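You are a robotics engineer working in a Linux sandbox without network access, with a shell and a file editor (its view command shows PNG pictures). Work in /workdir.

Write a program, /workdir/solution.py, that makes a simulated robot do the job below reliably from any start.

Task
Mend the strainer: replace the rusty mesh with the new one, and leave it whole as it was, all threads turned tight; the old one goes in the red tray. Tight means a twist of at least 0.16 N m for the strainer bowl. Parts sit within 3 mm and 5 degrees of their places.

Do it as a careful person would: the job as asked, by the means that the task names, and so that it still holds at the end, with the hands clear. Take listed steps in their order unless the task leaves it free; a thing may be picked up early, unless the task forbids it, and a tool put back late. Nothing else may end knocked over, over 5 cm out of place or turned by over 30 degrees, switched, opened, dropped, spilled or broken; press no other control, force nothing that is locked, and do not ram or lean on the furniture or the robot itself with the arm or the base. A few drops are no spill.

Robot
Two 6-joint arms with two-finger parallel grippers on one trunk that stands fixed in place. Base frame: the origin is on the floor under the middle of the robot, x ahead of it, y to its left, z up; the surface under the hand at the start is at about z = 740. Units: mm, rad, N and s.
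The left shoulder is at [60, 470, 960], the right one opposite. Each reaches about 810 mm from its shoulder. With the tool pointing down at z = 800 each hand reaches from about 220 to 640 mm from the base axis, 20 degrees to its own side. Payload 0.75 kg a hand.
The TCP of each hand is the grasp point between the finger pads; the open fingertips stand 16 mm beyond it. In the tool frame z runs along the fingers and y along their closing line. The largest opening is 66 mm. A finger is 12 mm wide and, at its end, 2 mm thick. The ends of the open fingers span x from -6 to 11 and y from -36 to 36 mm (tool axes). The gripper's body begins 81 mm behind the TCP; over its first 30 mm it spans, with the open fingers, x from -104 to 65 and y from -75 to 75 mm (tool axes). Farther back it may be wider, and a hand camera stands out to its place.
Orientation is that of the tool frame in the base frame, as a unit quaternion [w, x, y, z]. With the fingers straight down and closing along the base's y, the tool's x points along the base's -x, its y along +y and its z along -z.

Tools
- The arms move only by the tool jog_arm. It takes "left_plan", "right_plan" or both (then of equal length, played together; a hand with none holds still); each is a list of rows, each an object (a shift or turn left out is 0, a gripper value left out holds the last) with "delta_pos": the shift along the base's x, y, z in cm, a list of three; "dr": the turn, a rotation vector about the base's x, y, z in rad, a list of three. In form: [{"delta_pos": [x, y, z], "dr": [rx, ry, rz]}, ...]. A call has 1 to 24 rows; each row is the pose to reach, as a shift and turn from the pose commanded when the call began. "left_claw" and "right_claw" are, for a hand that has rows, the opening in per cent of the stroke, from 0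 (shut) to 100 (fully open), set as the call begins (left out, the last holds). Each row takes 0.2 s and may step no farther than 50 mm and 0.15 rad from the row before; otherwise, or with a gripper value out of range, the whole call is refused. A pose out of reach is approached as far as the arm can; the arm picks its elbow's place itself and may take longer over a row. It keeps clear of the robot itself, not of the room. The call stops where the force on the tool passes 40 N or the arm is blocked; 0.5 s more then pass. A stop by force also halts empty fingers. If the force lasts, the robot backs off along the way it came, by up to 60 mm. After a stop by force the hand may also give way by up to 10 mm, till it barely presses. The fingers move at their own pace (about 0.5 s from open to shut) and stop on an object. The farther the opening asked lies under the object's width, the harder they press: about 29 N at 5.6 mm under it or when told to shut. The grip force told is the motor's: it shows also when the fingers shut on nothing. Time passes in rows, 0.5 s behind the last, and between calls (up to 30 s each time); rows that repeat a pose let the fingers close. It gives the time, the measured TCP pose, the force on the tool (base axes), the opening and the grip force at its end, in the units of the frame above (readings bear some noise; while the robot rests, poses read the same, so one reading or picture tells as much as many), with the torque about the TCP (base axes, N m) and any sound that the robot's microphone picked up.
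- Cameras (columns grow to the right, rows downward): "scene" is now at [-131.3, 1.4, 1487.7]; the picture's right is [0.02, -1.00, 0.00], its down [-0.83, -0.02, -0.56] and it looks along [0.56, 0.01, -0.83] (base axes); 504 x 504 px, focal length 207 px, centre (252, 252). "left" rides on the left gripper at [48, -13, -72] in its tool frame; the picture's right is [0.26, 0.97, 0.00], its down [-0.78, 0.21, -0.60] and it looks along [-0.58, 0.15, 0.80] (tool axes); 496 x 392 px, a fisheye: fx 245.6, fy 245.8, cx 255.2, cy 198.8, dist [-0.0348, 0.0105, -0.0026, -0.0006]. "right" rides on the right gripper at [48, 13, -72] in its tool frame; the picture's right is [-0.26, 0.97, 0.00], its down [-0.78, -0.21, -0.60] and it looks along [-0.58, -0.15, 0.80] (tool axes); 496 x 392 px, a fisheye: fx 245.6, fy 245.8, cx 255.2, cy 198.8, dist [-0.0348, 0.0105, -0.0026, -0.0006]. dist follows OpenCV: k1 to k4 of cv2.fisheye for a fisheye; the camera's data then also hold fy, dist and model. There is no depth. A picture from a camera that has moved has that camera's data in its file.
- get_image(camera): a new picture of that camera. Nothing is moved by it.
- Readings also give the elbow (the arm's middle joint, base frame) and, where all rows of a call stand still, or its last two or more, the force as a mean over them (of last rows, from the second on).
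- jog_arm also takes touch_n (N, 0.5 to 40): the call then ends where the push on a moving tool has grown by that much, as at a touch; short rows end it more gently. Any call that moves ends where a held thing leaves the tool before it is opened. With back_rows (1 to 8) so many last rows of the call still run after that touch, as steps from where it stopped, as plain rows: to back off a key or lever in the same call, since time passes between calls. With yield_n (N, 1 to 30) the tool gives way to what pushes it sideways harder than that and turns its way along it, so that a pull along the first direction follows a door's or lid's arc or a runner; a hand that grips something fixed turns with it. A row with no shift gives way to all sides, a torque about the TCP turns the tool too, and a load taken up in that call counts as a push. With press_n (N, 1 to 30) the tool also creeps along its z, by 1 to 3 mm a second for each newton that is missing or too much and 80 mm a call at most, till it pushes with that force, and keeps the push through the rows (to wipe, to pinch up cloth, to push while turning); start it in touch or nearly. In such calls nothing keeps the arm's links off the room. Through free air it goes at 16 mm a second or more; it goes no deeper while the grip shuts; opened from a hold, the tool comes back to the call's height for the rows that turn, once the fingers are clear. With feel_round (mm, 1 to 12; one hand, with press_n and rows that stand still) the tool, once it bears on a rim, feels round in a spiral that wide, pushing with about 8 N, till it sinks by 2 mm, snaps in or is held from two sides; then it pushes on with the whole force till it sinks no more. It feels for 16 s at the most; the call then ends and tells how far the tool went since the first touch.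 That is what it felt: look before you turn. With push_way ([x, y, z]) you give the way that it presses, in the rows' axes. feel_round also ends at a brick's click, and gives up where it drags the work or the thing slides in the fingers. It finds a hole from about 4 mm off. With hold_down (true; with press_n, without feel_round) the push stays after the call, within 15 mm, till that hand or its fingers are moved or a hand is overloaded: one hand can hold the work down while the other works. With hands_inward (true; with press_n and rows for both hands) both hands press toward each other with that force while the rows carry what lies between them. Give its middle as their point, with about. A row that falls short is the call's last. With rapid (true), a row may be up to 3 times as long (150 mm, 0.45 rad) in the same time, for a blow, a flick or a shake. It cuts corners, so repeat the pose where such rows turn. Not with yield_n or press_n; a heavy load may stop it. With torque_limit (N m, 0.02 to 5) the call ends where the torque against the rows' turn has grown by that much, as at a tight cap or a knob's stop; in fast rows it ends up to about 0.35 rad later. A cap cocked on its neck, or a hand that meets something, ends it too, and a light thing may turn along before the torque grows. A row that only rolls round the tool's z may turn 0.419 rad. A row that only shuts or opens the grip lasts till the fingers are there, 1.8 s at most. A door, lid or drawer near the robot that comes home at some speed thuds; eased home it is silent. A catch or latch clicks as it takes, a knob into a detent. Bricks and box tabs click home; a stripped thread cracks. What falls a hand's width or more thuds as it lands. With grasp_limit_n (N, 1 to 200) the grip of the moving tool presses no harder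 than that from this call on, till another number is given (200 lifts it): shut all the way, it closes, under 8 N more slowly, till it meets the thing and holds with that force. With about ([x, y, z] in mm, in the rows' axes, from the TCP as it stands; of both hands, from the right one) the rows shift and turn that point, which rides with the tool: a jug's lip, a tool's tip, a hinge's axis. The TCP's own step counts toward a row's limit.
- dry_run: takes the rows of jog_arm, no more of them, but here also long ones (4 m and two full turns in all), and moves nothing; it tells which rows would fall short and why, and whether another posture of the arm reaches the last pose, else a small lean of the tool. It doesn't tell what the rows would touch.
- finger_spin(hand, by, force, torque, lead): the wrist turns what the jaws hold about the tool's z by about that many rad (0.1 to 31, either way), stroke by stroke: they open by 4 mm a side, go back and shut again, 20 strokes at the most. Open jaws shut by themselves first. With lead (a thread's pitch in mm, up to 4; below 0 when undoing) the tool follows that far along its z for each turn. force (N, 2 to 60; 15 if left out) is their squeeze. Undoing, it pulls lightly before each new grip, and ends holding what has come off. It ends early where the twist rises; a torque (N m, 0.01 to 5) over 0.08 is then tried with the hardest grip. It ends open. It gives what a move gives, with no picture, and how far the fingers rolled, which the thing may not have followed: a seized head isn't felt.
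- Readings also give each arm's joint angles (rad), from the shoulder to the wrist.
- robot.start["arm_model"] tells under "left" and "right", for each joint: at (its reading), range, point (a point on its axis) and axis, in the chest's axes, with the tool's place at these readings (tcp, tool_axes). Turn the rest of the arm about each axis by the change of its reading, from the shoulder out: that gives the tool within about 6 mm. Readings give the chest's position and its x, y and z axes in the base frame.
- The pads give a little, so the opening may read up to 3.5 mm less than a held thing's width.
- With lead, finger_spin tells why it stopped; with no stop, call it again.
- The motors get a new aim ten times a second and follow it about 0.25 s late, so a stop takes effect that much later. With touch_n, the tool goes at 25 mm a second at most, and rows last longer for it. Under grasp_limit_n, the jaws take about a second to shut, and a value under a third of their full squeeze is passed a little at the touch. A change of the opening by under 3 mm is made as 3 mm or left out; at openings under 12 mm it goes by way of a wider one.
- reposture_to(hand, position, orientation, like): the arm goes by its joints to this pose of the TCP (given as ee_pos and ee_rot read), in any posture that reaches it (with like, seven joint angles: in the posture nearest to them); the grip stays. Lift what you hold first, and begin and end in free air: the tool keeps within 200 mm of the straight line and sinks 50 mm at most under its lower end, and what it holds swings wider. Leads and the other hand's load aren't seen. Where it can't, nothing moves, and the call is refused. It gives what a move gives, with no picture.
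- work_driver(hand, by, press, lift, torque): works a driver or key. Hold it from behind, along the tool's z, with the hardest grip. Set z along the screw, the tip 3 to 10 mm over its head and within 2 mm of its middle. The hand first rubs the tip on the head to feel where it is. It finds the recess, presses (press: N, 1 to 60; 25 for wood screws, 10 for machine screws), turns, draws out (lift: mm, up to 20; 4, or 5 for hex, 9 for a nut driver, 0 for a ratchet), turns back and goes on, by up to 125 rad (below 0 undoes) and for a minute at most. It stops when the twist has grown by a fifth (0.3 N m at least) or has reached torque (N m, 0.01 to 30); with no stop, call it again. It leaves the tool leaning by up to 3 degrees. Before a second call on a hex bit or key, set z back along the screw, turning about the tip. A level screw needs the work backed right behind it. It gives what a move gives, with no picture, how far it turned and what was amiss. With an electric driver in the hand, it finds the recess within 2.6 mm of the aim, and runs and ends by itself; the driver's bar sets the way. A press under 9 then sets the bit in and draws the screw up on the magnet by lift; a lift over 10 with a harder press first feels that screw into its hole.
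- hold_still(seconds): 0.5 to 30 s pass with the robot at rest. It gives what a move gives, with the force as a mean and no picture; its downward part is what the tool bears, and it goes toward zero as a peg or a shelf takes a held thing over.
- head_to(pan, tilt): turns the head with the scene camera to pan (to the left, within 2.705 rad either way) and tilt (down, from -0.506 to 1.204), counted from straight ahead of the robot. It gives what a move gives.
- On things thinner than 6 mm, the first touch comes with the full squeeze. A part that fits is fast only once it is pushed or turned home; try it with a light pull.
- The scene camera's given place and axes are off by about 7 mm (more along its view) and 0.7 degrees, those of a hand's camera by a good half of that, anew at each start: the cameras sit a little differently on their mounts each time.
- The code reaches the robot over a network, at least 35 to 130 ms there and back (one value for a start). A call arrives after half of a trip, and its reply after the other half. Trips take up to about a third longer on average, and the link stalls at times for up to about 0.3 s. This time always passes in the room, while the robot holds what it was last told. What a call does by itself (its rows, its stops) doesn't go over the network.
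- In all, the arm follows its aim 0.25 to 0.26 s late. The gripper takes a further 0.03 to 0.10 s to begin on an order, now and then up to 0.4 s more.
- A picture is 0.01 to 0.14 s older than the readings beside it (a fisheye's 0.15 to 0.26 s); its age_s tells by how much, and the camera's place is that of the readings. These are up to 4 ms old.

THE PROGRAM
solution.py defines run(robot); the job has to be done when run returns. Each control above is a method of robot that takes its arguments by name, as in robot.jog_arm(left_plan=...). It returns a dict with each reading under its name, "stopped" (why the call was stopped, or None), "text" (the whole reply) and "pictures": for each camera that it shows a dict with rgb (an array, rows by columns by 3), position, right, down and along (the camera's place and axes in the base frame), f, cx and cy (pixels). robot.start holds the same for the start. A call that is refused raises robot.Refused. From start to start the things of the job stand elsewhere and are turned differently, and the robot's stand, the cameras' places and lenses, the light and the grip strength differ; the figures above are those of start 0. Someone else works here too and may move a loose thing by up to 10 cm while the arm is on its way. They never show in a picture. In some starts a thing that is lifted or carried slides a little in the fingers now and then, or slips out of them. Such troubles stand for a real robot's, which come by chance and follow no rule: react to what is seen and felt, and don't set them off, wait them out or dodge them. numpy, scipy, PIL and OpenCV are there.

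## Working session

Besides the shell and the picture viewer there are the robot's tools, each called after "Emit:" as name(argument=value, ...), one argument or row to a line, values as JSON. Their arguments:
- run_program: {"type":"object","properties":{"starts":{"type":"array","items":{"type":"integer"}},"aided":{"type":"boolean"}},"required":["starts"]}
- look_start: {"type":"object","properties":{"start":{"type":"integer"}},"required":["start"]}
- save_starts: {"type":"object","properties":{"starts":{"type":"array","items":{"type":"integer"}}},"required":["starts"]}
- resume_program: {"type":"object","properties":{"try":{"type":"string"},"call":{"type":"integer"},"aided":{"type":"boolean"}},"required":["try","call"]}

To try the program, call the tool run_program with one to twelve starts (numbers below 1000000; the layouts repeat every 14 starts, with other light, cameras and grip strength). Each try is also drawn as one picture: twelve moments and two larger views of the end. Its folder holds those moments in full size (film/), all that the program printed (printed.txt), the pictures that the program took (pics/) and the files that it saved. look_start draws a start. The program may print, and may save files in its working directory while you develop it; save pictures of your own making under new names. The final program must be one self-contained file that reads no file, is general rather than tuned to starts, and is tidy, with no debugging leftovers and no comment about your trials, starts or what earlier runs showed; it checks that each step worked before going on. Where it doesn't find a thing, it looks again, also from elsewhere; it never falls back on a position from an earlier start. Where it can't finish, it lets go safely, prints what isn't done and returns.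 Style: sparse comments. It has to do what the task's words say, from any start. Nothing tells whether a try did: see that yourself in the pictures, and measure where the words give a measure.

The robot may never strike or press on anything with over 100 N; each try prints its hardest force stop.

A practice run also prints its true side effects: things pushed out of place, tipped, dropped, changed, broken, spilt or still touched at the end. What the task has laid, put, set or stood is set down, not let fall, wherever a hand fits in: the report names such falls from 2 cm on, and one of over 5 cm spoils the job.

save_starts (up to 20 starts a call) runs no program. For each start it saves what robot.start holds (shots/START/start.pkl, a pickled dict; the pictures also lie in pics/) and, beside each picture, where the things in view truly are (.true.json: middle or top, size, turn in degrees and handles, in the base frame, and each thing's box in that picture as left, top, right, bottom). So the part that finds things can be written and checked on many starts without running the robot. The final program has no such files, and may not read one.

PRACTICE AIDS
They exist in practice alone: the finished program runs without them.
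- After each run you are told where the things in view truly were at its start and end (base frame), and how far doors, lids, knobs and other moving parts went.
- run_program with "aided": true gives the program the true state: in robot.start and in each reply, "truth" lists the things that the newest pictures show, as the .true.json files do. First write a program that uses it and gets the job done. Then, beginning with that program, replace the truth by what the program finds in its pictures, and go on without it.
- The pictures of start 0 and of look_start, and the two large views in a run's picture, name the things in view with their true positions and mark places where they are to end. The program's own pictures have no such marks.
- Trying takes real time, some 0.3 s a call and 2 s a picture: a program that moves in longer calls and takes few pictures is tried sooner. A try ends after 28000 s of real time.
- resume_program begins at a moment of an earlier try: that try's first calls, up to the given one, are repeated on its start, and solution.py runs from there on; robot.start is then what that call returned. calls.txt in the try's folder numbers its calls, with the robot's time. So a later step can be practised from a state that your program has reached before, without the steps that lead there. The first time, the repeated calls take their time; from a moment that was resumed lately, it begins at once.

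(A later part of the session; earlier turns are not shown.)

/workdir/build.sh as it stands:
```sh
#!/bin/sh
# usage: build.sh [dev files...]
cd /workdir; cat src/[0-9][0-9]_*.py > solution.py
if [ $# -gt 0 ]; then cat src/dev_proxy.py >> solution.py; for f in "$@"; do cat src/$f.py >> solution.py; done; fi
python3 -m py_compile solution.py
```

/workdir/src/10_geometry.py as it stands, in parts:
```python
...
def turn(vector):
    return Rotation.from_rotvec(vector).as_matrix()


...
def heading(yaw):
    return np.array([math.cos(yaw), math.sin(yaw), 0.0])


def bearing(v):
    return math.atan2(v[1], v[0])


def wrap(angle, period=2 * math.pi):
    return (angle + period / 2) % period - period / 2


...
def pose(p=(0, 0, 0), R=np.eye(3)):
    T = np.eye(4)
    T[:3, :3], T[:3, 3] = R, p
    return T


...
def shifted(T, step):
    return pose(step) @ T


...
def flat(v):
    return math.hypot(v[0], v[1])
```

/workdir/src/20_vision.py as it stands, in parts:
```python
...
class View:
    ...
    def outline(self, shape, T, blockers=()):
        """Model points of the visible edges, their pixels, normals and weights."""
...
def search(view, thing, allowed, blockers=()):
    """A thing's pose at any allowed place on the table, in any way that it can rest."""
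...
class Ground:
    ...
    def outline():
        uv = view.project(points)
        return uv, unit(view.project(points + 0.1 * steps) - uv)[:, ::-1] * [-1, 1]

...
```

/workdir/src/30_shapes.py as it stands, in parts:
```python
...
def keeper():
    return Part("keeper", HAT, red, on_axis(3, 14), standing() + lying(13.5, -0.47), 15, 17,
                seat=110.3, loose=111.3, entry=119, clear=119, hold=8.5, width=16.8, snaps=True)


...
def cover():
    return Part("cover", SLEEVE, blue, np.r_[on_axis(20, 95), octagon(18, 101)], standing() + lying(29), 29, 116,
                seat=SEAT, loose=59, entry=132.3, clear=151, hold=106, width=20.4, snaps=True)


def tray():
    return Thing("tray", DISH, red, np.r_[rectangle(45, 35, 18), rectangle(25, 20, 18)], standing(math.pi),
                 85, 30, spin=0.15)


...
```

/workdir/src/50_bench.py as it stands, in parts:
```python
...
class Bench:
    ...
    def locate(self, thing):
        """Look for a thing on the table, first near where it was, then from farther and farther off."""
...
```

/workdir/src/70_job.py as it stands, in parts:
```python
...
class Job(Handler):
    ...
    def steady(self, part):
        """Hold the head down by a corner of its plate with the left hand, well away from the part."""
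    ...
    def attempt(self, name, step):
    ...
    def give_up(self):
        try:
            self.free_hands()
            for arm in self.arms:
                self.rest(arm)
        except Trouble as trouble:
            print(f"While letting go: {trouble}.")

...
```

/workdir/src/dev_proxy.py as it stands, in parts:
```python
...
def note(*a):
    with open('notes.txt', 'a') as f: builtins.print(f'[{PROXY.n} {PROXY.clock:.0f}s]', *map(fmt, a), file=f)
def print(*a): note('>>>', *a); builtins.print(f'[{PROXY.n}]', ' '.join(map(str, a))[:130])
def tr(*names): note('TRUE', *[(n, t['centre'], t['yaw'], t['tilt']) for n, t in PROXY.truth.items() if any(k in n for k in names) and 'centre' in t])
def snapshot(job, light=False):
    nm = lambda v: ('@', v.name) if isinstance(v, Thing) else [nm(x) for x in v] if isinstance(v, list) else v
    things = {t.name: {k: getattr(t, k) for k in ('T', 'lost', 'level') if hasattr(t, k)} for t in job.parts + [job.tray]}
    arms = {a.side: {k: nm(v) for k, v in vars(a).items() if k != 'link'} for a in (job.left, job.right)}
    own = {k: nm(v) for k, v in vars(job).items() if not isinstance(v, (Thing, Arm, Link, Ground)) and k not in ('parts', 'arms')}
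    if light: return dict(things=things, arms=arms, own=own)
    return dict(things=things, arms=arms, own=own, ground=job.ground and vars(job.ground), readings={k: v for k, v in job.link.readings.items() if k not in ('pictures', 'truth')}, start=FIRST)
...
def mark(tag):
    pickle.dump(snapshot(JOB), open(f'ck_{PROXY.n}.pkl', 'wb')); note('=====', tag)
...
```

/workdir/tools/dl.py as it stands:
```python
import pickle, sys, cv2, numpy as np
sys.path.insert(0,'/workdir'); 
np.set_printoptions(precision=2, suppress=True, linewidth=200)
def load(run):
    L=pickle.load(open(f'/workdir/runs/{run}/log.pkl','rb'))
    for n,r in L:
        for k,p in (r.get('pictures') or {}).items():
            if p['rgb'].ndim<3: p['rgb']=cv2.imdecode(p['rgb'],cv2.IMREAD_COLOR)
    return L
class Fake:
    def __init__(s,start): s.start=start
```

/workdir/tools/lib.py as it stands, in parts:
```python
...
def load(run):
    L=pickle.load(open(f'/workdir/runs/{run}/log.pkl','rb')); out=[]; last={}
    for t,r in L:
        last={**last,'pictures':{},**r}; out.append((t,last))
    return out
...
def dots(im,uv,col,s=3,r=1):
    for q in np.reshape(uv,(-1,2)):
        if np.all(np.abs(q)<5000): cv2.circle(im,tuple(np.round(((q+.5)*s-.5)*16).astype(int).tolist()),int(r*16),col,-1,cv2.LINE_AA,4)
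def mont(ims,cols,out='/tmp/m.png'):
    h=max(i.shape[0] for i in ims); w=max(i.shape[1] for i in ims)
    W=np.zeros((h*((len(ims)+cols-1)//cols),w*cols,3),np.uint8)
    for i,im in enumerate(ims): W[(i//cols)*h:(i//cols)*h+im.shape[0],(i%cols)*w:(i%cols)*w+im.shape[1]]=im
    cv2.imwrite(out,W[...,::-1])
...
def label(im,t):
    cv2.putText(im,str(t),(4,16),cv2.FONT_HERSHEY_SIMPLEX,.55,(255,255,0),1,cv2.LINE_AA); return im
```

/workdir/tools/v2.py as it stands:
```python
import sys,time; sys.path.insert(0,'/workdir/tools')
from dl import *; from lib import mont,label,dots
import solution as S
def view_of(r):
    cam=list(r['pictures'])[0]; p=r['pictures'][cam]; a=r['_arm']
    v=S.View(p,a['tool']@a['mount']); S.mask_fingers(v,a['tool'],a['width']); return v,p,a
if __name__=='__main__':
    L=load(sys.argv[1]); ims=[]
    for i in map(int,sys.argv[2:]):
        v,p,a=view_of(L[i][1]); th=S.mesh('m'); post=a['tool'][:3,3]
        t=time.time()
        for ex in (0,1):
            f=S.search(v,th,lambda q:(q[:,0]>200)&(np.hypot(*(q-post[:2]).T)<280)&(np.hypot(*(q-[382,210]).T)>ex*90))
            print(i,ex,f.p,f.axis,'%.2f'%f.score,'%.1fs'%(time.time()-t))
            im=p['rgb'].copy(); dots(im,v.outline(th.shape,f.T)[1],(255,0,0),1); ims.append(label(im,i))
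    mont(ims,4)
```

```bash
cd /workdir && sed -i "s/for k in ('T', 'lost', 'level')/for k in ('T', 'lost', 'level', 'stuck')/" src/dev_proxy.py && cat > src/x2.py <<'EOF'
def body(job):
    steps = job.steps()
    rng = np.random.default_rng(int(abs(job.link.readings['right_ee_pos'][0]) * 10))
    for k in range(getattr(job, 'done', 0), len(steps)):
        job.done = k; name = steps[k][0]
        L1 = job.H is not None and flat(job.H[:3, 3] - [510, -140, 0]) < 25 and abs(wrap(bearing(job.H[:3, 0]) - 0.3, math.pi)) < 0.15
        if name == 'taking off the cover' and not L1: job.cover.stuck = True
        if name == 'taking off the keeper' and not L1: job.keeper.stuck = True
        if 'tray' in name and rng.random() < 0.6:
            d = 85 * heading(rng.uniform(-math.pi, math.pi)); job.tray.T = shifted(job.tray.T, d); note('INJECT tray', d)
        if name in ('putting on the new mesh', 'pressing on the keeper', 'screwing on the bowl', 'pressing on the cover', 'taking off the bowl') and rng.random() < 0.25:
            d = 80 * heading(rng.uniform(-math.pi, math.pi)); job.H = shifted(job.H @ pose(R=turn(rng.uniform(-.3, .3) * Z)), d); note('INJECT head', d)
        mark(name)
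        if not job.attempt(*steps[k]): job.give_up(); print('NOT DONE', name); return
        tr('head')
    job.done = len(steps); mark('end')
EOF
./build.sh x2
cp -r src keep/src_032
```

```text
(no output)
```

Emit:
run_program(
  starts=[113,115,124,130,119,111,108,106],
  aided=true,
)

```text
start 113: the program ran to its end; ended at 606 s after 448 calls; force stops 0; side effects: none; picture: runs/032_start113/film.png
truly, at the start (base frame, mm): strainer head middle [497.0, -147.0, 799.0], turned -165.0 degrees; new mesh middle [519.0, 122.0, 774.0], turned 180.0 degrees; strainer cover middle [497.0, -147.0, 856.0], turned -165.0 degrees; scrap top [419.0, -397.0, 744.0], turned -71.0 degrees; strainer board middle [500.0, 188.0, 744.0], turned -89.0 degrees; red tray middle [419.0, -397.0, 755.0], turned -71.0 degrees
truly, at the end (base frame, mm): strainer head middle [492.0, -148.0, 799.0], turned -165.0 degrees; new mesh middle [493.0, -148.0, 824.0], turned 145.0 degrees; strainer cover middle [492.0, -148.0, 856.0], turned -165.0 degrees; rusty mesh middle [419.0, -397.0, 770.0], turned 172.0 degrees; scrap top [419.0, -397.0, 744.0], turned -71.0 degrees; red tray middle [419.0, -397.0, 755.0], turned -71.0 degrees; strainer board middle [500.0, 188.0, 744.0], turned -89.0 degrees; purple towel middle [661.0, 468.0, 768.0], its own corners [[627.0, 507.0, 775.0], [599.0, 437.0, 803.0], [750.0, 412.0, 786.0], [752.0, 532.0, 757.0]], 19% lying open; green linen box middle [660.0, 470.0, 775.0], turned -90.0 degrees
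[164] While taking off the keeper: the keeper does not come off.

start 115: the program ran to its end; ended at 700 s after 462 calls; force stops 0; side effects: none; picture: runs/032_start115/film.png
truly, at the start (base frame, mm): strainer head middle [392.0, -11.0, 799.0], turned -121.0 degrees; new mesh middle [288.0, 210.0, 754.0], turned -82.0 degrees; strainer cover middle [392.0, -11.0, 856.0], turned -121.0 degrees; scrap top [351.0, -342.0, 744.0], turned -57.0 degrees; strainer board middle [438.0, 260.0, 744.0], turned -82.0 degrees; red tray middle [351.0, -342.0, 755.0], turned -57.0 degrees; leaflet middle [745.0, 0.0, 873.0], turned -96.0 degrees
truly, at the end (base frame, mm): strainer head middle [390.0, -11.0, 799.0], turned -120.0 degrees; new mesh middle [339.0, -142.0, 766.0], turned 172.0 degrees; mesh keeper middle [502.0, -294.0, 748.0], turned -153.0 degrees; strainer bowl middle [301.0, 84.0, 786.0], turned 94.0 degrees; strainer cover middle [500.0, -156.0, 798.0], turned -139.0 degrees; rusty mesh middle [621.0, -314.0, 766.0], turned -157.0 degrees; scrap top [351.0, -342.0, 744.0], turned -57.0 degrees; red tray middle [351.0, -342.0, 755.0], turned -57.0 degrees; strainer board middle [438.0, 260.0, 744.0], turned -82.0 degrees; purple towel middle [611.0, 518.0, 768.0], its own corners [[577.0, 557.0, 775.0], [549.0, 487.0, 803.0], [700.0, 462.0, 786.0], [702.0, 582.0, 757.0]], 19% lying open; green linen box middle [610.0, 520.0, 775.0], turned -90.0 degrees; banded pack of pillowcases middle [378.0, -786.0, 967.0], turned 179.0 degrees; banded pack of pillowcases middle [378.0, -786.0, 932.0], turned -178.0 degrees; banded pack of pillowcases middle [377.0, -786.0, 897.0], turned -178.0 degrees
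[235] While putting the rusty mesh in the tray: the tray is nowhere in sight.
[293] While putting the rusty mesh in the tray: the tray is nowhere in sight.
[345] While putting the rusty mesh in the tray: the tray is nowhere in sight.
[395] While putting the rusty mesh in the tray: the tray is nowhere in sight.
[446] While putting the rusty mesh in the tray: the tray is nowhere in sight.
[462] NOT DONE putting the rusty mesh in the tray

start 124: the program ran to its end; ended at 641 s after 399 calls; force stops 0; side effects: none; picture: runs/032_start124/film.png
truly, at the start (base frame, mm): strainer head middle [305.0, -24.0, 799.0], turned -96.0 degrees; new mesh middle [263.0, 169.0, 774.0], turned 140.0 degrees; strainer cover middle [305.0, -24.0, 856.0], turned -96.0 degrees; scrap top [318.0, -357.0, 744.0], turned -52.0 degrees; strainer board middle [363.0, 239.0, 744.0], turned -88.0 degrees; red tray middle [318.0, -357.0, 755.0], turned -52.0 degrees; leaflet middle [650.0, 8.0, 873.0], turned -84.0 degrees
truly, at the end (base frame, mm): strainer head middle [304.0, -26.0, 799.0], turned -97.0 degrees; new mesh middle [263.0, 169.0, 774.0], turned 140.0 degrees; mesh keeper middle [566.0, -293.0, 748.0], turned -138.0 degrees; strainer bowl middle [304.0, -177.0, 786.0], turned 90.0 degrees; strainer cover middle [442.0, -156.0, 798.0], turned -118.0 degrees; rusty mesh middle [508.0, -395.0, 766.0], turned -158.0 degrees; scrap top [318.0, -357.0, 744.0], turned -52.0 degrees; red tray middle [318.0, -357.0, 755.0], turned -52.0 degrees; strainer board middle [363.0, 239.0, 744.0], turned -88.0 degrees; purple towel middle [511.0, 519.0, 768.0], its own corners [[477.0, 558.0, 775.0], [449.0, 487.0, 803.0], [600.0, 463.0, 786.0], [602.0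, 583.0, 757.0]], 19% lying open; green linen box middle [510.0, 520.0, 775.0], turned -90.0 degrees; teal t-shirt middle [690.0, -513.0, 770.0], its own corners (two of the hem, then the upper outer ends) [[636.0, -529.0, 741.0], [649.0, -466.0, 741.0], [672.0, -417.0, 741.0], [735.0, -530.0, 741.0]], the middle of its top edge [678.0, -462.0, 773.0], 21% lying open; banded pack of pillowcases middle [278.0, -786.0, 967.0], turned 179.0 degrees; banded pack of pillowcases middle [278.0, -786.0, 932.0], turned -178.0 degrees; banded pack of pillowcases middle [278.0, -786.0, 897.0], turned -178.0 degrees
[207] While putting the rusty mesh in the tray: the tray is nowhere in sight.
[264] While putting the rusty mesh in the tray: the tray is nowhere in sight.
[317] While putting the rusty mesh in the tray: the tray is nowhere in sight.
[333] While putting the rusty mesh in the tray: the rusty mesh is not where it was.
[385] While putting the rusty mesh in the tray: the tray is nowhere in sight.
[399] NOT DONE putting the rusty mesh in the tray

start 130: the program ran to its end; ended at 465 s after 297 calls; force stops 0; side effects: none; picture: runs/032_start130/film.png
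truly, at the start (base frame, mm): strainer head middle [382.0, -98.0, 799.0], turned -92.0 degrees; new mesh middle [252.0, 197.0, 774.0], turned 95.0 degrees; strainer cover middle [382.0, -98.0, 856.0], turned -92.0 degrees; scrap top [266.0, -345.0, 744.0], turned -82.0 degrees; strainer board middle [291.0, 231.0, 744.0], turned -72.0 degrees; red tray middle [266.0, -345.0, 755.0], turned -82.0 degrees; leaflet middle [648.0, 69.0, 873.0], turned -109.0 degrees
truly, at the end (base frame, mm): strainer head middle [380.0, -98.0, 799.0], turned -91.0 degrees; new mesh middle [306.0, 44.0, 766.0], turned 89.0 degrees; mesh keeper middle [510.0, -405.0, 748.0], turned -133.0 degrees; strainer bowl middle [594.0, -283.0, 786.0], turned 80.0 degrees; strainer cover middle [450.0, -288.0, 798.0], turned -115.0 degrees; rusty mesh middle [270.0, -208.0, 766.0], turned -86.0 degrees; scrap top [266.0, -345.0, 744.0], turned -82.0 degrees; red tray middle [266.0, -345.0, 755.0], turned -82.0 degrees; strainer board middle [291.0, 231.0, 744.0], turned -72.0 degrees; purple towel middle [511.0, 518.0, 768.0], its own corners [[477.0, 557.0, 775.0], [449.0, 487.0, 803.0], [600.0, 462.0, 786.0], [602.0, 582.0, 757.0]], 19% lying open; green linen box middle [510.0, 520.0, 775.0], turned -90.0 degrees; banded pack of pillowcases middle [278.0, -786.0, 967.0], turned 179.0 degrees; banded pack of pillowcases middle [278.0, -786.0, 932.0], turned -178.0 degrees; teal t-shirt middle [690.0, -513.0, 770.0], its own corners (two of the hem, then the upper outer ends) [[636.0, -529.0, 741.0], [648.0, -467.0, 741.0], [672.0, -417.0, 741.0], [735.0, -531.0, 741.0]], the middle of its top edge [678.0, -462.0, 773.0], 21% lying open; banded pack of pillowcases middle [277.0, -786.0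, 897.0], turned -178.0 degrees
[196] While putting the rusty mesh in the tray: there is no room to put the rusty mesh down.
[219] While putting the rusty mesh in the tray: there is no room to put the rusty mesh down.
[242] While putting the rusty mesh in the tray: there is no room to put the rusty mesh down.
[263] While putting the rusty mesh in the tray: there is no room to put the rusty mesh down.
[284] While putting the rusty mesh in the tray: there is no room to put the rusty mesh down.
[297] NOT DONE putting the rusty mesh in the tray

start 119: the program ran to its end; ended at 1489 s after 834 calls; force stops 0; side effects: none; picture: runs/032_start119/film.png
truly, at the start (base frame, mm): strainer head middle [493.0, -66.0, 799.0], turned -149.0 degrees; new mesh middle [424.0, 264.0, 774.0], turned -14.0 degrees; strainer cover middle [493.0, -66.0, 856.0], turned -149.0 degrees; scrap top [384.0, -363.0, 744.0], turned -111.0 degrees; strainer board middle [476.0, 253.0, 744.0], turned -75.0 degrees; red tray middle [384.0, -363.0, 755.0], turned -111.0 degrees
truly, at the end (base frame, mm): strainer head middle [480.0, -68.0, 799.0], turned -144.0 degrees; new mesh middle [480.0, -67.0, 824.0], turned -55.0 degrees; mesh keeper middle [480.0, -68.0, 859.0], turned -145.0 degrees; strainer bowl middle [480.0, -68.0, 845.0], turned 34.0 degrees; strainer cover middle [352.0, 81.0, 798.0], turned -131.0 degrees; rusty mesh middle [383.0, -362.0, 770.0], turned -171.0 degrees; scrap top [384.0, -363.0, 744.0], turned -111.0 degrees; red tray middle [384.0, -363.0, 755.0], turned -111.0 degrees; strainer board middle [476.0, 253.0, 744.0], turned -75.0 degrees; purple towel middle [611.0, 518.0, 768.0], its own corners [[577.0, 557.0, 775.0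], [549.0, 487.0, 803.0], [700.0, 462.0, 786.0], [702.0, 582.0, 757.0]], 19% lying open; green linen box middle [610.0, 520.0, 775.0], turned -90.0 degrees; banded pack of pillowcases middle [378.0, -786.0, 967.0], turned 179.0 degrees; banded pack of pillowcases middle [378.0, -786.0, 932.0], turned -178.0 degrees; banded pack of pillowcases middle [377.0, -786.0, 897.0], turned -178.0 degrees
[480] While pressing on the cover: the cover cannot be brought within the right hand's reach.
[567] While pressing on the cover: the cover cannot be brought within the right hand's reach.
[650] While pressing on the cover: the cover cannot be brought within the right hand's reach.
[745] While pressing on the cover: the cover cannot be brought within the right hand's reach.
[831] While pressing on the cover: the cover cannot be brought within the right hand's reach.
[834] NOT DONE pressing on the cover

start 111: the program ran to its end; ended at 635 s after 408 calls; force stops 0; side effects: none; picture: runs/032_start111/film.png
truly, at the start (base frame, mm): strainer head middle [499.0, -131.0, 799.0], turned -59.0 degrees; new mesh middle [403.0, 60.0, 774.0], turned -58.0 degrees; strainer cover middle [499.0, -131.0, 856.0], turned -59.0 degrees; scrap top [468.0, -418.0, 744.0], turned -59.0 degrees; strainer board middle [457.0, 138.0, 744.0], turned -92.0 degrees; red tray middle [468.0, -418.0, 755.0], turned -59.0 degrees
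truly, at the end (base frame, mm): strainer head middle [499.0, -131.0, 799.0], turned -59.0 degrees; new mesh middle [403.0, 60.0, 774.0], turned -58.0 degrees; mesh keeper middle [622.0, -473.0, 748.0], turned -98.0 degrees; strainer bowl middle [562.0, -294.0, 786.0], turned 122.0 degrees; strainer cover middle [382.0, -255.0, 798.0], turned -64.0 degrees; rusty mesh middle [343.0, -112.0, 766.0], turned 8.0 degrees; scrap top [468.0, -418.0, 744.0], turned -59.0 degrees; red tray middle [468.0, -418.0, 755.0], turned -59.0 degrees; strainer board middle [457.0, 138.0, 744.0], turned -92.0 degrees; purple towel middle [661.0, 418.0, 768.0], its own corners [[627.0, 457.0, 775.0], [599.0, 387.0, 803.0], [750.0, 362.0, 786.0], [752.0, 482.0, 757.0]], 19% lying open; green linen box middle [660.0, 420.0, 775.0], turned -90.0 degrees
[226] While putting the rusty mesh in the tray: the tray is nowhere in sight.
[279] While putting the rusty mesh in the tray: the tray is nowhere in sight.
[332] While putting the rusty mesh in the tray: the tray is nowhere in sight.
[348] While putting the rusty mesh in the tray: the rusty mesh is not where it was.
[394] While putting the rusty mesh in the tray: the tray is nowhere in sight.
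[408] NOT DONE putting the rusty mesh in the tray

start 108: the program ran to its end; ended at 802 s after 503 calls; force stops 0; side effects: none; picture: runs/032_start108/film.png
truly, at the start (base frame, mm): strainer head middle [370.0, -13.0, 799.0], turned -114.0 degrees; new mesh middle [373.0, 277.0, 774.0], turned 6.0 degrees; strainer cover middle [370.0, -13.0, 856.0], turned -114.0 degrees; scrap top [419.0, -372.0, 744.0], turned -61.0 degrees; strainer board middle [396.0, 234.0, 744.0], turned -101.0 degrees; red tray middle [419.0, -372.0, 755.0], turned -61.0 degrees
truly, at the end (base frame, mm): strainer head middle [370.0, -13.0, 799.0], turned -114.0 degrees; new mesh middle [282.0, -144.0, 766.0], turned -63.0 degrees; mesh keeper middle [558.0, -261.0, 748.0], turned -143.0 degrees; strainer bowl middle [378.0, -217.0, 786.0], turned 70.0 degrees; strainer cover middle [500.0, -140.0, 798.0], turned -134.0 degrees; rusty mesh middle [285.0, 86.0, 766.0], turned 20.0 degrees; scrap top [419.0, -372.0, 744.0], turned -61.0 degrees; red tray middle [419.0, -372.0, 755.0], turned -61.0 degrees; strainer board middle [396.0, 234.0, 744.0], turned -101.0 degrees; banded pack of pillowcases middle [378.0, -786.0, 967.0], turned 179.0 degrees; banded pack of pillowcases middle [378.0, -786.0, 932.0], turned -178.0 degrees; purple towel middle [611.0, 518.0, 768.0], its own corners [[577.0, 557.0, 775.0], [549.0, 487.0, 803.0], [700.0, 462.0, 786.0], [702.0, 582.0, 757.0]], 19% lying open; green linen box middle [610.0, 520.0, 775.0], turned -90.0 degrees; banded pack of pillowcases middle [377.0, -786.0, 897.0], turned -178.0 degrees
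[250] While putting the rusty mesh in the tray: the tray is nowhere in sight.
[307] While putting the rusty mesh in the tray: the tray is nowhere in sight.
[369] While putting the rusty mesh in the tray: the tray is nowhere in sight.
[427] While putting the rusty mesh in the tray: the tray is nowhere in sight.
[488] While putting the rusty mesh in the tray: the tray is nowhere in sight.
[503] NOT DONE putting the rusty mesh in the tray

start 106: the program ran to its end; ended at 780 s after 494 calls; force stops 0; side effects: none; picture: runs/032_start106/film.png
truly, at the start (base frame, mm): strainer head middle [377.0, -51.0, 799.0], turned -38.0 degrees; new mesh middle [413.0, 267.0, 774.0], turned 146.0 degrees; strainer cover middle [377.0, -51.0, 856.0], turned -38.0 degrees; scrap top [385.0, -307.0, 744.0], turned -100.0 degrees; red tray middle [385.0, -307.0, 755.0], turned -100.0 degrees; strainer board middle [440.0, 258.0, 744.0], turned -69.0 degrees
truly, at the end (base frame, mm): strainer head middle [377.0, -53.0, 799.0], turned -39.0 degrees; new mesh middle [281.0, -152.0, 766.0], turned 75.0 degrees; mesh keeper middle [546.0, -324.0, 748.0], turned -80.0 degrees; strainer bowl middle [282.0, 73.0, 786.0], turned 178.0 degrees; strainer cover middle [525.0, -186.0, 798.0], turned -59.0 degrees; rusty mesh middle [606.0, -424.0, 766.0], turned -101.0 degrees; scrap top [385.0, -307.0, 744.0], turned -100.0 degrees; red tray middle [385.0, -307.0, 755.0], turned -100.0 degrees; strainer board middle [440.0, 258.0, 744.0], turned -69.0 degrees; purple towel middle [611.0, 518.0, 768.0], its own corners [[577.0, 557.0, 775.0], [549.0, 487.0, 803.0], [700.0, 462.0, 786.0], [702.0, 582.0, 757.0]], 19% lying open; green linen box middle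 [610.0, 520.0, 775.0], turned -90.0 degrees; banded pack of pillowcases middle [378.0, -786.0, 967.0], turned 179.0 degrees; banded pack of pillowcases middle [378.0, -786.0, 932.0], turned -178.0 degrees; banded pack of pillowcases middle [377.0, -786.0, 897.0], turned -178.0 degrees
[247] While putting the rusty mesh in the tray: the tray is nowhere in sight.
[308] While putting the rusty mesh in the tray: the tray is nowhere in sight.
[363] While putting the rusty mesh in the tray: the tray is nowhere in sight.
[423] While putting the rusty mesh in the tray: the tray is nowhere in sight.
[480] While putting the rusty mesh in the tray: the tray is nowhere in sight.
[494] NOT DONE putting the rusty mesh in the tray
```

```bash
cd /workdir
grep -h -E "steady|bear|pull|lifted" runs/032_start113/notes.txt | cut -c1-90 | head -50; echo; for s in 115 124 111 108 106 130; do echo "== $s"; grep -E "INJECT|tray \[|search tray" runs/032_start$s/notes.txt | head -7 | cut -c1-130; done
```

```text
[64 112s] pull 3.5 -0.198
[65 113s] pull 6 -0.194
[66 114s] pull 8.5 -0.293
[67 115s] pull 11 -0.287
[68 116s] pull 13.5 -0.257
[69 118s] pull 16 17.1
[71 121s] lifted 3.1
[72 124s] lifted 3.13
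[128 215s] pull 8 5.2
[130 219s] lifted 3.06
[157 249s] pull 3.5 -0.191
[158 250s] pull 6 -0.194
[159 251s] pull 8.5 -0.0823
[160 252s] pull 11 -0.055
[161 253s] pull 13.5 -0.0433
[162 254s] pull 16 0.529
[163 256s] pull 18.5 2.64
[169 265s] steady 113.3 [-71.9  42.3  18.1] 0.75
[174 279s] bear [-1.2  1.7 -2.2]
[175 280s] bear [-1.3  1.6 -2.1]
[176 281s] bear [-1.3  1.5 -2.1]
[189 294s] pull 3.5 -0.12
[190 296s] pull 6 -0.123
[191 297s] pull 8.5 13.7
[193 298s] lifted 1.49
[218 338s] pull 8 5.15
[220 340s] lifted 2.41
[221 343s] lifted 2.14

== 115
[193 314s] INJECT tray [-63.8  56.2   0. ]
[210 339s] tray [ 292.2 -280.   740. ] 0.251 0.215 0.916
[212 342s] search tray [ 272.4 -280.7  755. ] [ 319.8 -328.1  741.2] [-0. -0.  1.] 0.33
[214 344s] search tray [ 360. -230.  740.] [ 334.9 -342.   725.6] [0.1 0.  1. ] 0.401
[216 348s] search tray [ 360. -420.  740.] [ 255.8 -679.5  741.4] [-0. -0.  1.] 0.513
[218 352s] search tray [ 255.3 -679.6  756.4] [ 230.5 -685.   733.5] [ 0. -0.  1.] 0.246
[220 357s] search tray [ 500. -230.  740.] [ 341.9 -346.7  742. ] [ 0. -0.  1.] 0.491
== 124
[160 279s] INJECT tray [51.7 67.5  0. ]
[176 302s] tray [ 354.2 -322.5  739.6] 0.218 0.16 1
[178 305s] search tray [ 352.6 -282.7  755. ] [ 299.1 -360.1  733.8] [0. 0. 1.] 0.531
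[180 308s] search tray [ 299.8 -359.8  748.8] [ 311.8 -351.4  732.2] [0.1 0.  1. ] 0.323
[182 311s] search tray [ 360. -230.  740.] [ 303.8 -347.8  740.7] [-0. -0.  1.] 0.508
[184 314s] search tray [ 303.8 -348.2  755.7] [ 303.5 -356.2  737.8] [ 0. -0.  1.] 0.377
[186 317s] search tray [ 360. -420.  740.] [ 298.2 -347.6  739.4] [ 0. -0.  1.] 0.452
== 111
[182 292s] INJECT tray [ 74.8 -40.4   0. ]
[199 318s] tray [ 503.9 -464.2  739.3] 0.263 0.159 0.486
[201 321s] search tray [ 544.8 -461.8  755. ] [ 475.2 -431.8  746.6] [-0.  0.  1.] 0.46
[203 324s] search tray [ 500. -420.  740.] [ 500.  -465.   734.6] [ 0.1 -0.   1. ] 0.268
[205 327s] search tray [ 360. -420.  740.] [ 479.7 -427.   739.7] [-0. -0.  1.] 0.521
[207 330s] search tray [ 479.7 -427.3  754.7] [ 457.  -457.   735.9] [ 0. -0.  1.] 0.263
[209 333s] search tray [ 500. -230.  740.] [ 475.8 -422.7  744.2] [-0. -0.  1.] 0.575
== 108
[88 166s] INJECT head [-29.9  74.2   0. ]
[200 340s] INJECT tray [-10.3  84.4   0. ]
[223 372s] tray [ 425.1 -294.5  740.9] 0.326 0.167 0.699
[225 375s] search tray [ 424.4 -261.2  755. ] [ 432.7 -312.6  733.5] [0.1 0.  1. ] 0.348
[227 378s] search tray [ 360. -230.  740.] [ 382.3 -284.5  736.2] [0. 0. 1.] 0.392
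[229 381s] search tray [ 500. -230.  740.] [ 448.2 -342.3  732.2] [ 0.  -0.1  1. ] 0.546
[231 384s] search tray [ 448.5 -343.1  747.2] [ 457.8 -351.4  739.9] [0. 0. 1.] 0.341
== 106
[194 333s] INJECT tray [ 79.5 -30.    0. ]
[216 361s] tray [ 482.9 -331.7  740.2] 0.297 0.0862 0.492
[218 364s] search tray [ 468.1 -325.8  755. ] [ 391.8 -303.   741.5] [-0.  0.  1.] 0.509
[220 367s] search tray [ 391.5 -303.   756.5] [ 395.8 -296.7  735.6] [0.1 0.  1. ] 0.331
[222 370s] search tray [ 500. -420.  740.] [ 389.8 -301.7  739.7] [ 0. -0.  1.] 0.618
[224 373s] search tray [ 389.9 -302.2  754.7] [ 394.6 -297.4  734. ] [ 0.1 -0.   1. ] 0.336
[226 376s] search tray [ 500. -230.  740.] [ 391.9 -301.8  736.4] [-0.  0.  1.] 0.561
== 130
[183 307s] INJECT tray [-84.8   5.1   0. ]
```

```bash
cd /workdir && grep -E "=====|INJECT|park|shift|grip |>>>" runs/032_start119/notes.txt | cut -c1-110 | sed -n 5,52p; for s in 115 124 111 108 106 130 119; do grep -h -E "bear" runs/032_start$s/notes.txt | awk 'NR%3==0' | cut -d']' -f2 | tr '\n' ' '; grep -h lifted runs/032_start$s/notes.txt | awk '{printf "%s ",$4}' | cut -c1-70; done
```

```text
[30 59s] shift new mesh 1 left
[30 59s] grip new mesh 1 0.28 0
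[41 78s] park [370.  20. 740.] 0 0.75
[50 95s] ===== taking off the cover
[57 110s] grip cover 1 0.35 0
[79 146s] park [ 590. -220.  740.] 0 0.75
[89 162s] ===== taking off the bowl
[134 234s] grip bowl 1 0.28 0
[148 254s] park [ 350. -160.  740.] 0 0.75
[157 268s] ===== taking off the keeper
[164 284s] grip keeper 1 0.28 0
[180 309s] park [ 570. -360.  740.] 0 0.75
[189 323s] ===== putting the rusty mesh in the tray
[189 323s] grip rusty mesh 0.879 0.14 0
[204 345s] park [ 394.5 -360.9  744. ] 0 0.75
[206 349s] park [ 403.6 -363.8  744. ] 0 0.75
[215 362s] ===== putting on the new mesh
[215 362s] grip new mesh 1 0.28 0
[239 393s] ===== pressing on the keeper
[239 393s] grip keeper 1 0.28 0
[273 435s] ===== screwing on the bowl
[273 435s] grip bowl 1 0.28 0
[381 565s] INJECT head [71.2 36.4  0. ]
[381 565s] ===== pressing on the cover
[381 565s] shift cover 1 right
[381 565s] grip cover 1 0.28 0
[400 597s] park [ 530. -240.  740.] 0 0.75
[410 624s] shift cover 1 right
[410 624s] grip cover 1 0.28 0
[421 646s] park [350.  20. 740.] 0 0.75
[432 673s] shift cover 1 right
[432 673s] grip cover 1 0.28 0
[445 702s] park [ 570. -280.  740.] 0 0.75
[455 729s] shift cover 1 right
[455 729s] grip cover 1 0.28 0
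[470 754s] park [330. -40. 740.] 0 0.75
[480 779s] >>> While pressing on the cover: the cover cannot be brought within the right hand's reach.
[482 783s] shift cover 1 right
[482 783s] grip cover 1 0.28 0
[495 808s] park [ 330. -100.  740.] 0 0.75
[505 830s] shift cover 1 right
[505 830s] grip cover 1 0.28 0
[516 855s] park [ 350. -160.  740.] 0 0.75
[525 877s] shift cover 1 right
[525 877s] grip cover 1 0.28 0
[536 903s] park [ 630. -280.  740.] 0 0.75
[546 930s] shift cover 1 right
[546 930s] grip cover 1 0.28 0
 bear [-1.4  1.1 -1.8  bear [-1.3  1.1 -1.7 4.39 -0.541 7.36 4.18 4.75 2.18 7.09 
 bear [-0.5  2.2 -0.7  bear [ 0.1  2.4 -0.7 2.22 1.65 2.92 1.74 2.53 3.12 
 bear [-1.7  3.4 -3.4  bear [-2.4 -0.3 -1.5 6.04 0.954 3.41 4.25 6.24 
 bear [-2.1  2.1  0.6  bear [-2.9 -0.   0.5 2.33 1.71 3.92 5.96 6.52 4.67 5.74 
 bear [-0.6  0.5 -0.8  bear [-2.4  2.  -3.3 2.67 3.79 4.65 3.39 3.45 3.67 1.84 
 bear [ 0.5  1.  -0.8  bear [-0.8  0.  -0.7 0.17 0.596 1.01 1.27 2.32 4.76 4.74 0.441 
 bear [-1.   1.   0.7  bear [-2.5  1.4  0.6 7.54 2.34 7.15 2.2 4.49 1.15 4 
```

```bash
cd /workdir && cat tools/v4.py | head -40; cat tools/lib.py | head -40; cat > /tmp/t4.py <<'EOF'
import sys; sys.path.insert(0,'/workdir/tools')
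from v4 import *
ims=[]; t=S.tray()
for run,idx in (('032_start106',(218,220)),('032_start111',(207,209)),('032_start124',(178,180))):
    L=pickle.load(open('/workdir/runs/'+run+'/log.pkl','rb'))
    for i in idx:
        r=L[i][1]; p=r['pictures']['right']; p['rgb']=cv2.imdecode(p['rgb'],cv2.IMREAD_COLOR)
        pickle.dump(r,open('/tmp/tr_%s_%d.pkl'%(run[-3:],i),'wb'))
        v,p,a=view_of(r); f=S.search(v,t,lambda p:np.hypot(*(p-[400,-380]).T)<200)
        im=p['rgb'].copy(); dots(im,v.outline(t.shape,f.T)[1],(0,255,0),1,.6); ims.append(label(im,'%s %d %.2f'%(run[-3:],i,f.score)))
    del L
mont(ims,3)
EOF
python3 /tmp/t4.py
```

```text
"""pictures with the program's beliefs drawn: head (green), held (red). usage: v4.py run zoom idx..."""
import sys,time; sys.path.insert(0,'/workdir/tools')
from dl import *; from lib import mont,label,dots
from v2 import view_of
import solution as S
def parts(): return {p.name:p for p in (S.cover(),S.bowl(),S.keeper(),S.mesh('rusty mesh'),S.mesh('new mesh'))}
def after(L,i):
    for n,r in L[i+1:]:
        if '_arm' in r: return r['_arm']
if __name__=='__main__':
    L=load(sys.argv[1]); z=float(sys.argv[2]); ims=[]; P=parts()
    for i in map(int,sys.argv[3:]):
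        v,p,a=view_of(L[i][1]); b=after(L,i) or a
        im=cv2.resize(p['rgb'],None,fx=z,fy=z,interpolation=cv2.INTER_CUBIC)
        if not __import__('os').environ.get('RAW'):
            dots(im,v.outline(S.head([P[n] for n in a['stack']]).shape,b['H'])[1],(0,255,0),z,.6)
            if a['held'] and b['grasp'] is not None: dots(im,v.outline(P[a['held']].shape,a['tool']@b['grasp'])[1],(255,0,0),z,.6)
        c=v.project(S.apply(a['tool'],[3,0,30]))*z; x=int(np.clip(c[0]-248,0,im.shape[1]-496)); y=int(np.clip(c[1]-260,0,im.shape[0]-392))
        ims.append(label(im[y:y+392,x:x+496].copy(),i))
    mont(ims,3 if len(ims) in (3,5,6,9) else min(4,len(ims)))
import pickle, math, sys
import numpy as np, cv2
from scipy.spatial.transform import Rotation as Rot
from scipy.optimize import least_squares
sys.path.insert(0,'/workdir/src')
from dev_base import mat, rotv, tool, DOWN
def load(run):
    L=pickle.load(open(f'/workdir/runs/{run}/log.pkl','rb')); out=[]; last={}
    for t,r in L:
        last={**last,'pictures':{},**r}; out.append((t,last))
    return out
def camR(p): 
    M=np.array([p['right'],p['down'],p['along']]).T
    u,_,v=np.linalg.svd(M); return u@v
def proj(p,X,R=None,t=None):
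    R=camR(p) if R is None else R; t=np.array(p['position']) if t is None else t
    q=(np.asarray(X,float)-t)@R
    if 'dist' in p:
        r=np.hypot(q[...,0],q[...,1])+1e-12; th=np.arctan2(r,q[...,2]); k=p['dist']; t2=th*th
        d=th*(1+t2*(k[0]+t2*(k[1]+t2*(k[2]+t2*k[3]))))/r
        return np.stack([p['cx']+p['f']*q[...,0]*d,p['cy']+p['fy']*q[...,1]*d],-1)
    return np.stack([p['cx']+p['f']*q[...,0]/q[...,2],p['cy']+p['f']*q[...,1]/q[...,2]],-1)
def ray(p,uv):
    uv=np.asarray(uv,float)
    x=(uv[...,0]-p['cx'])/p['f']; y=(uv[...,1]-p['cy'])/p.get('fy',p['f'])
    if 'dist' in p:
        d=np.hypot(x,y)+1e-12; th=d.copy(); k=p['dist']
        for i in range(8):
            t2=th*th; th=d/(1+t2*(k[0]+t2*(k[1]+t2*(k[2]+t2*k[3]))))
        return np.stack([np.sin(th)*x/d,np.sin(th)*y/d,np.cos(th)],-1)
    v=np.stack([x,y,np.ones_like(x)],-1); return v/np.linalg.norm(v,axis=-1,keepdims=True)
def circ(c,r,n=60):
    a=np.linspace(0,2*np.pi,n); return np.array(c)+r*np.stack([np.cos(a),np.sin(a),0*a],1)
def rect(c,yaw,sx,sy,n=15):
    P=np.array([[1,1,0],[-1,1,0],[-1,-1,0],[1,-1,0],[1,1,0]])*[sx/2,sy/2,0]
    P=np.concatenate([np.linspace(P[i],P[i+1],n) for i in range(4)])
    return P@rotv([0,0,yaw]).T+c
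def up(p,s=3): return cv2.resize(np.ascontiguousarray(p['rgb']),None,fx=s,fy=s,interpolation=cv2.INTER_CUBIC)
def line(im,uv,col,s=3):
    cv2.polylines(im,[np.round(((uv+.5)*s-.5)*16).astype(np.int32)],False,col,1,cv2.LINE_AA,4)
```

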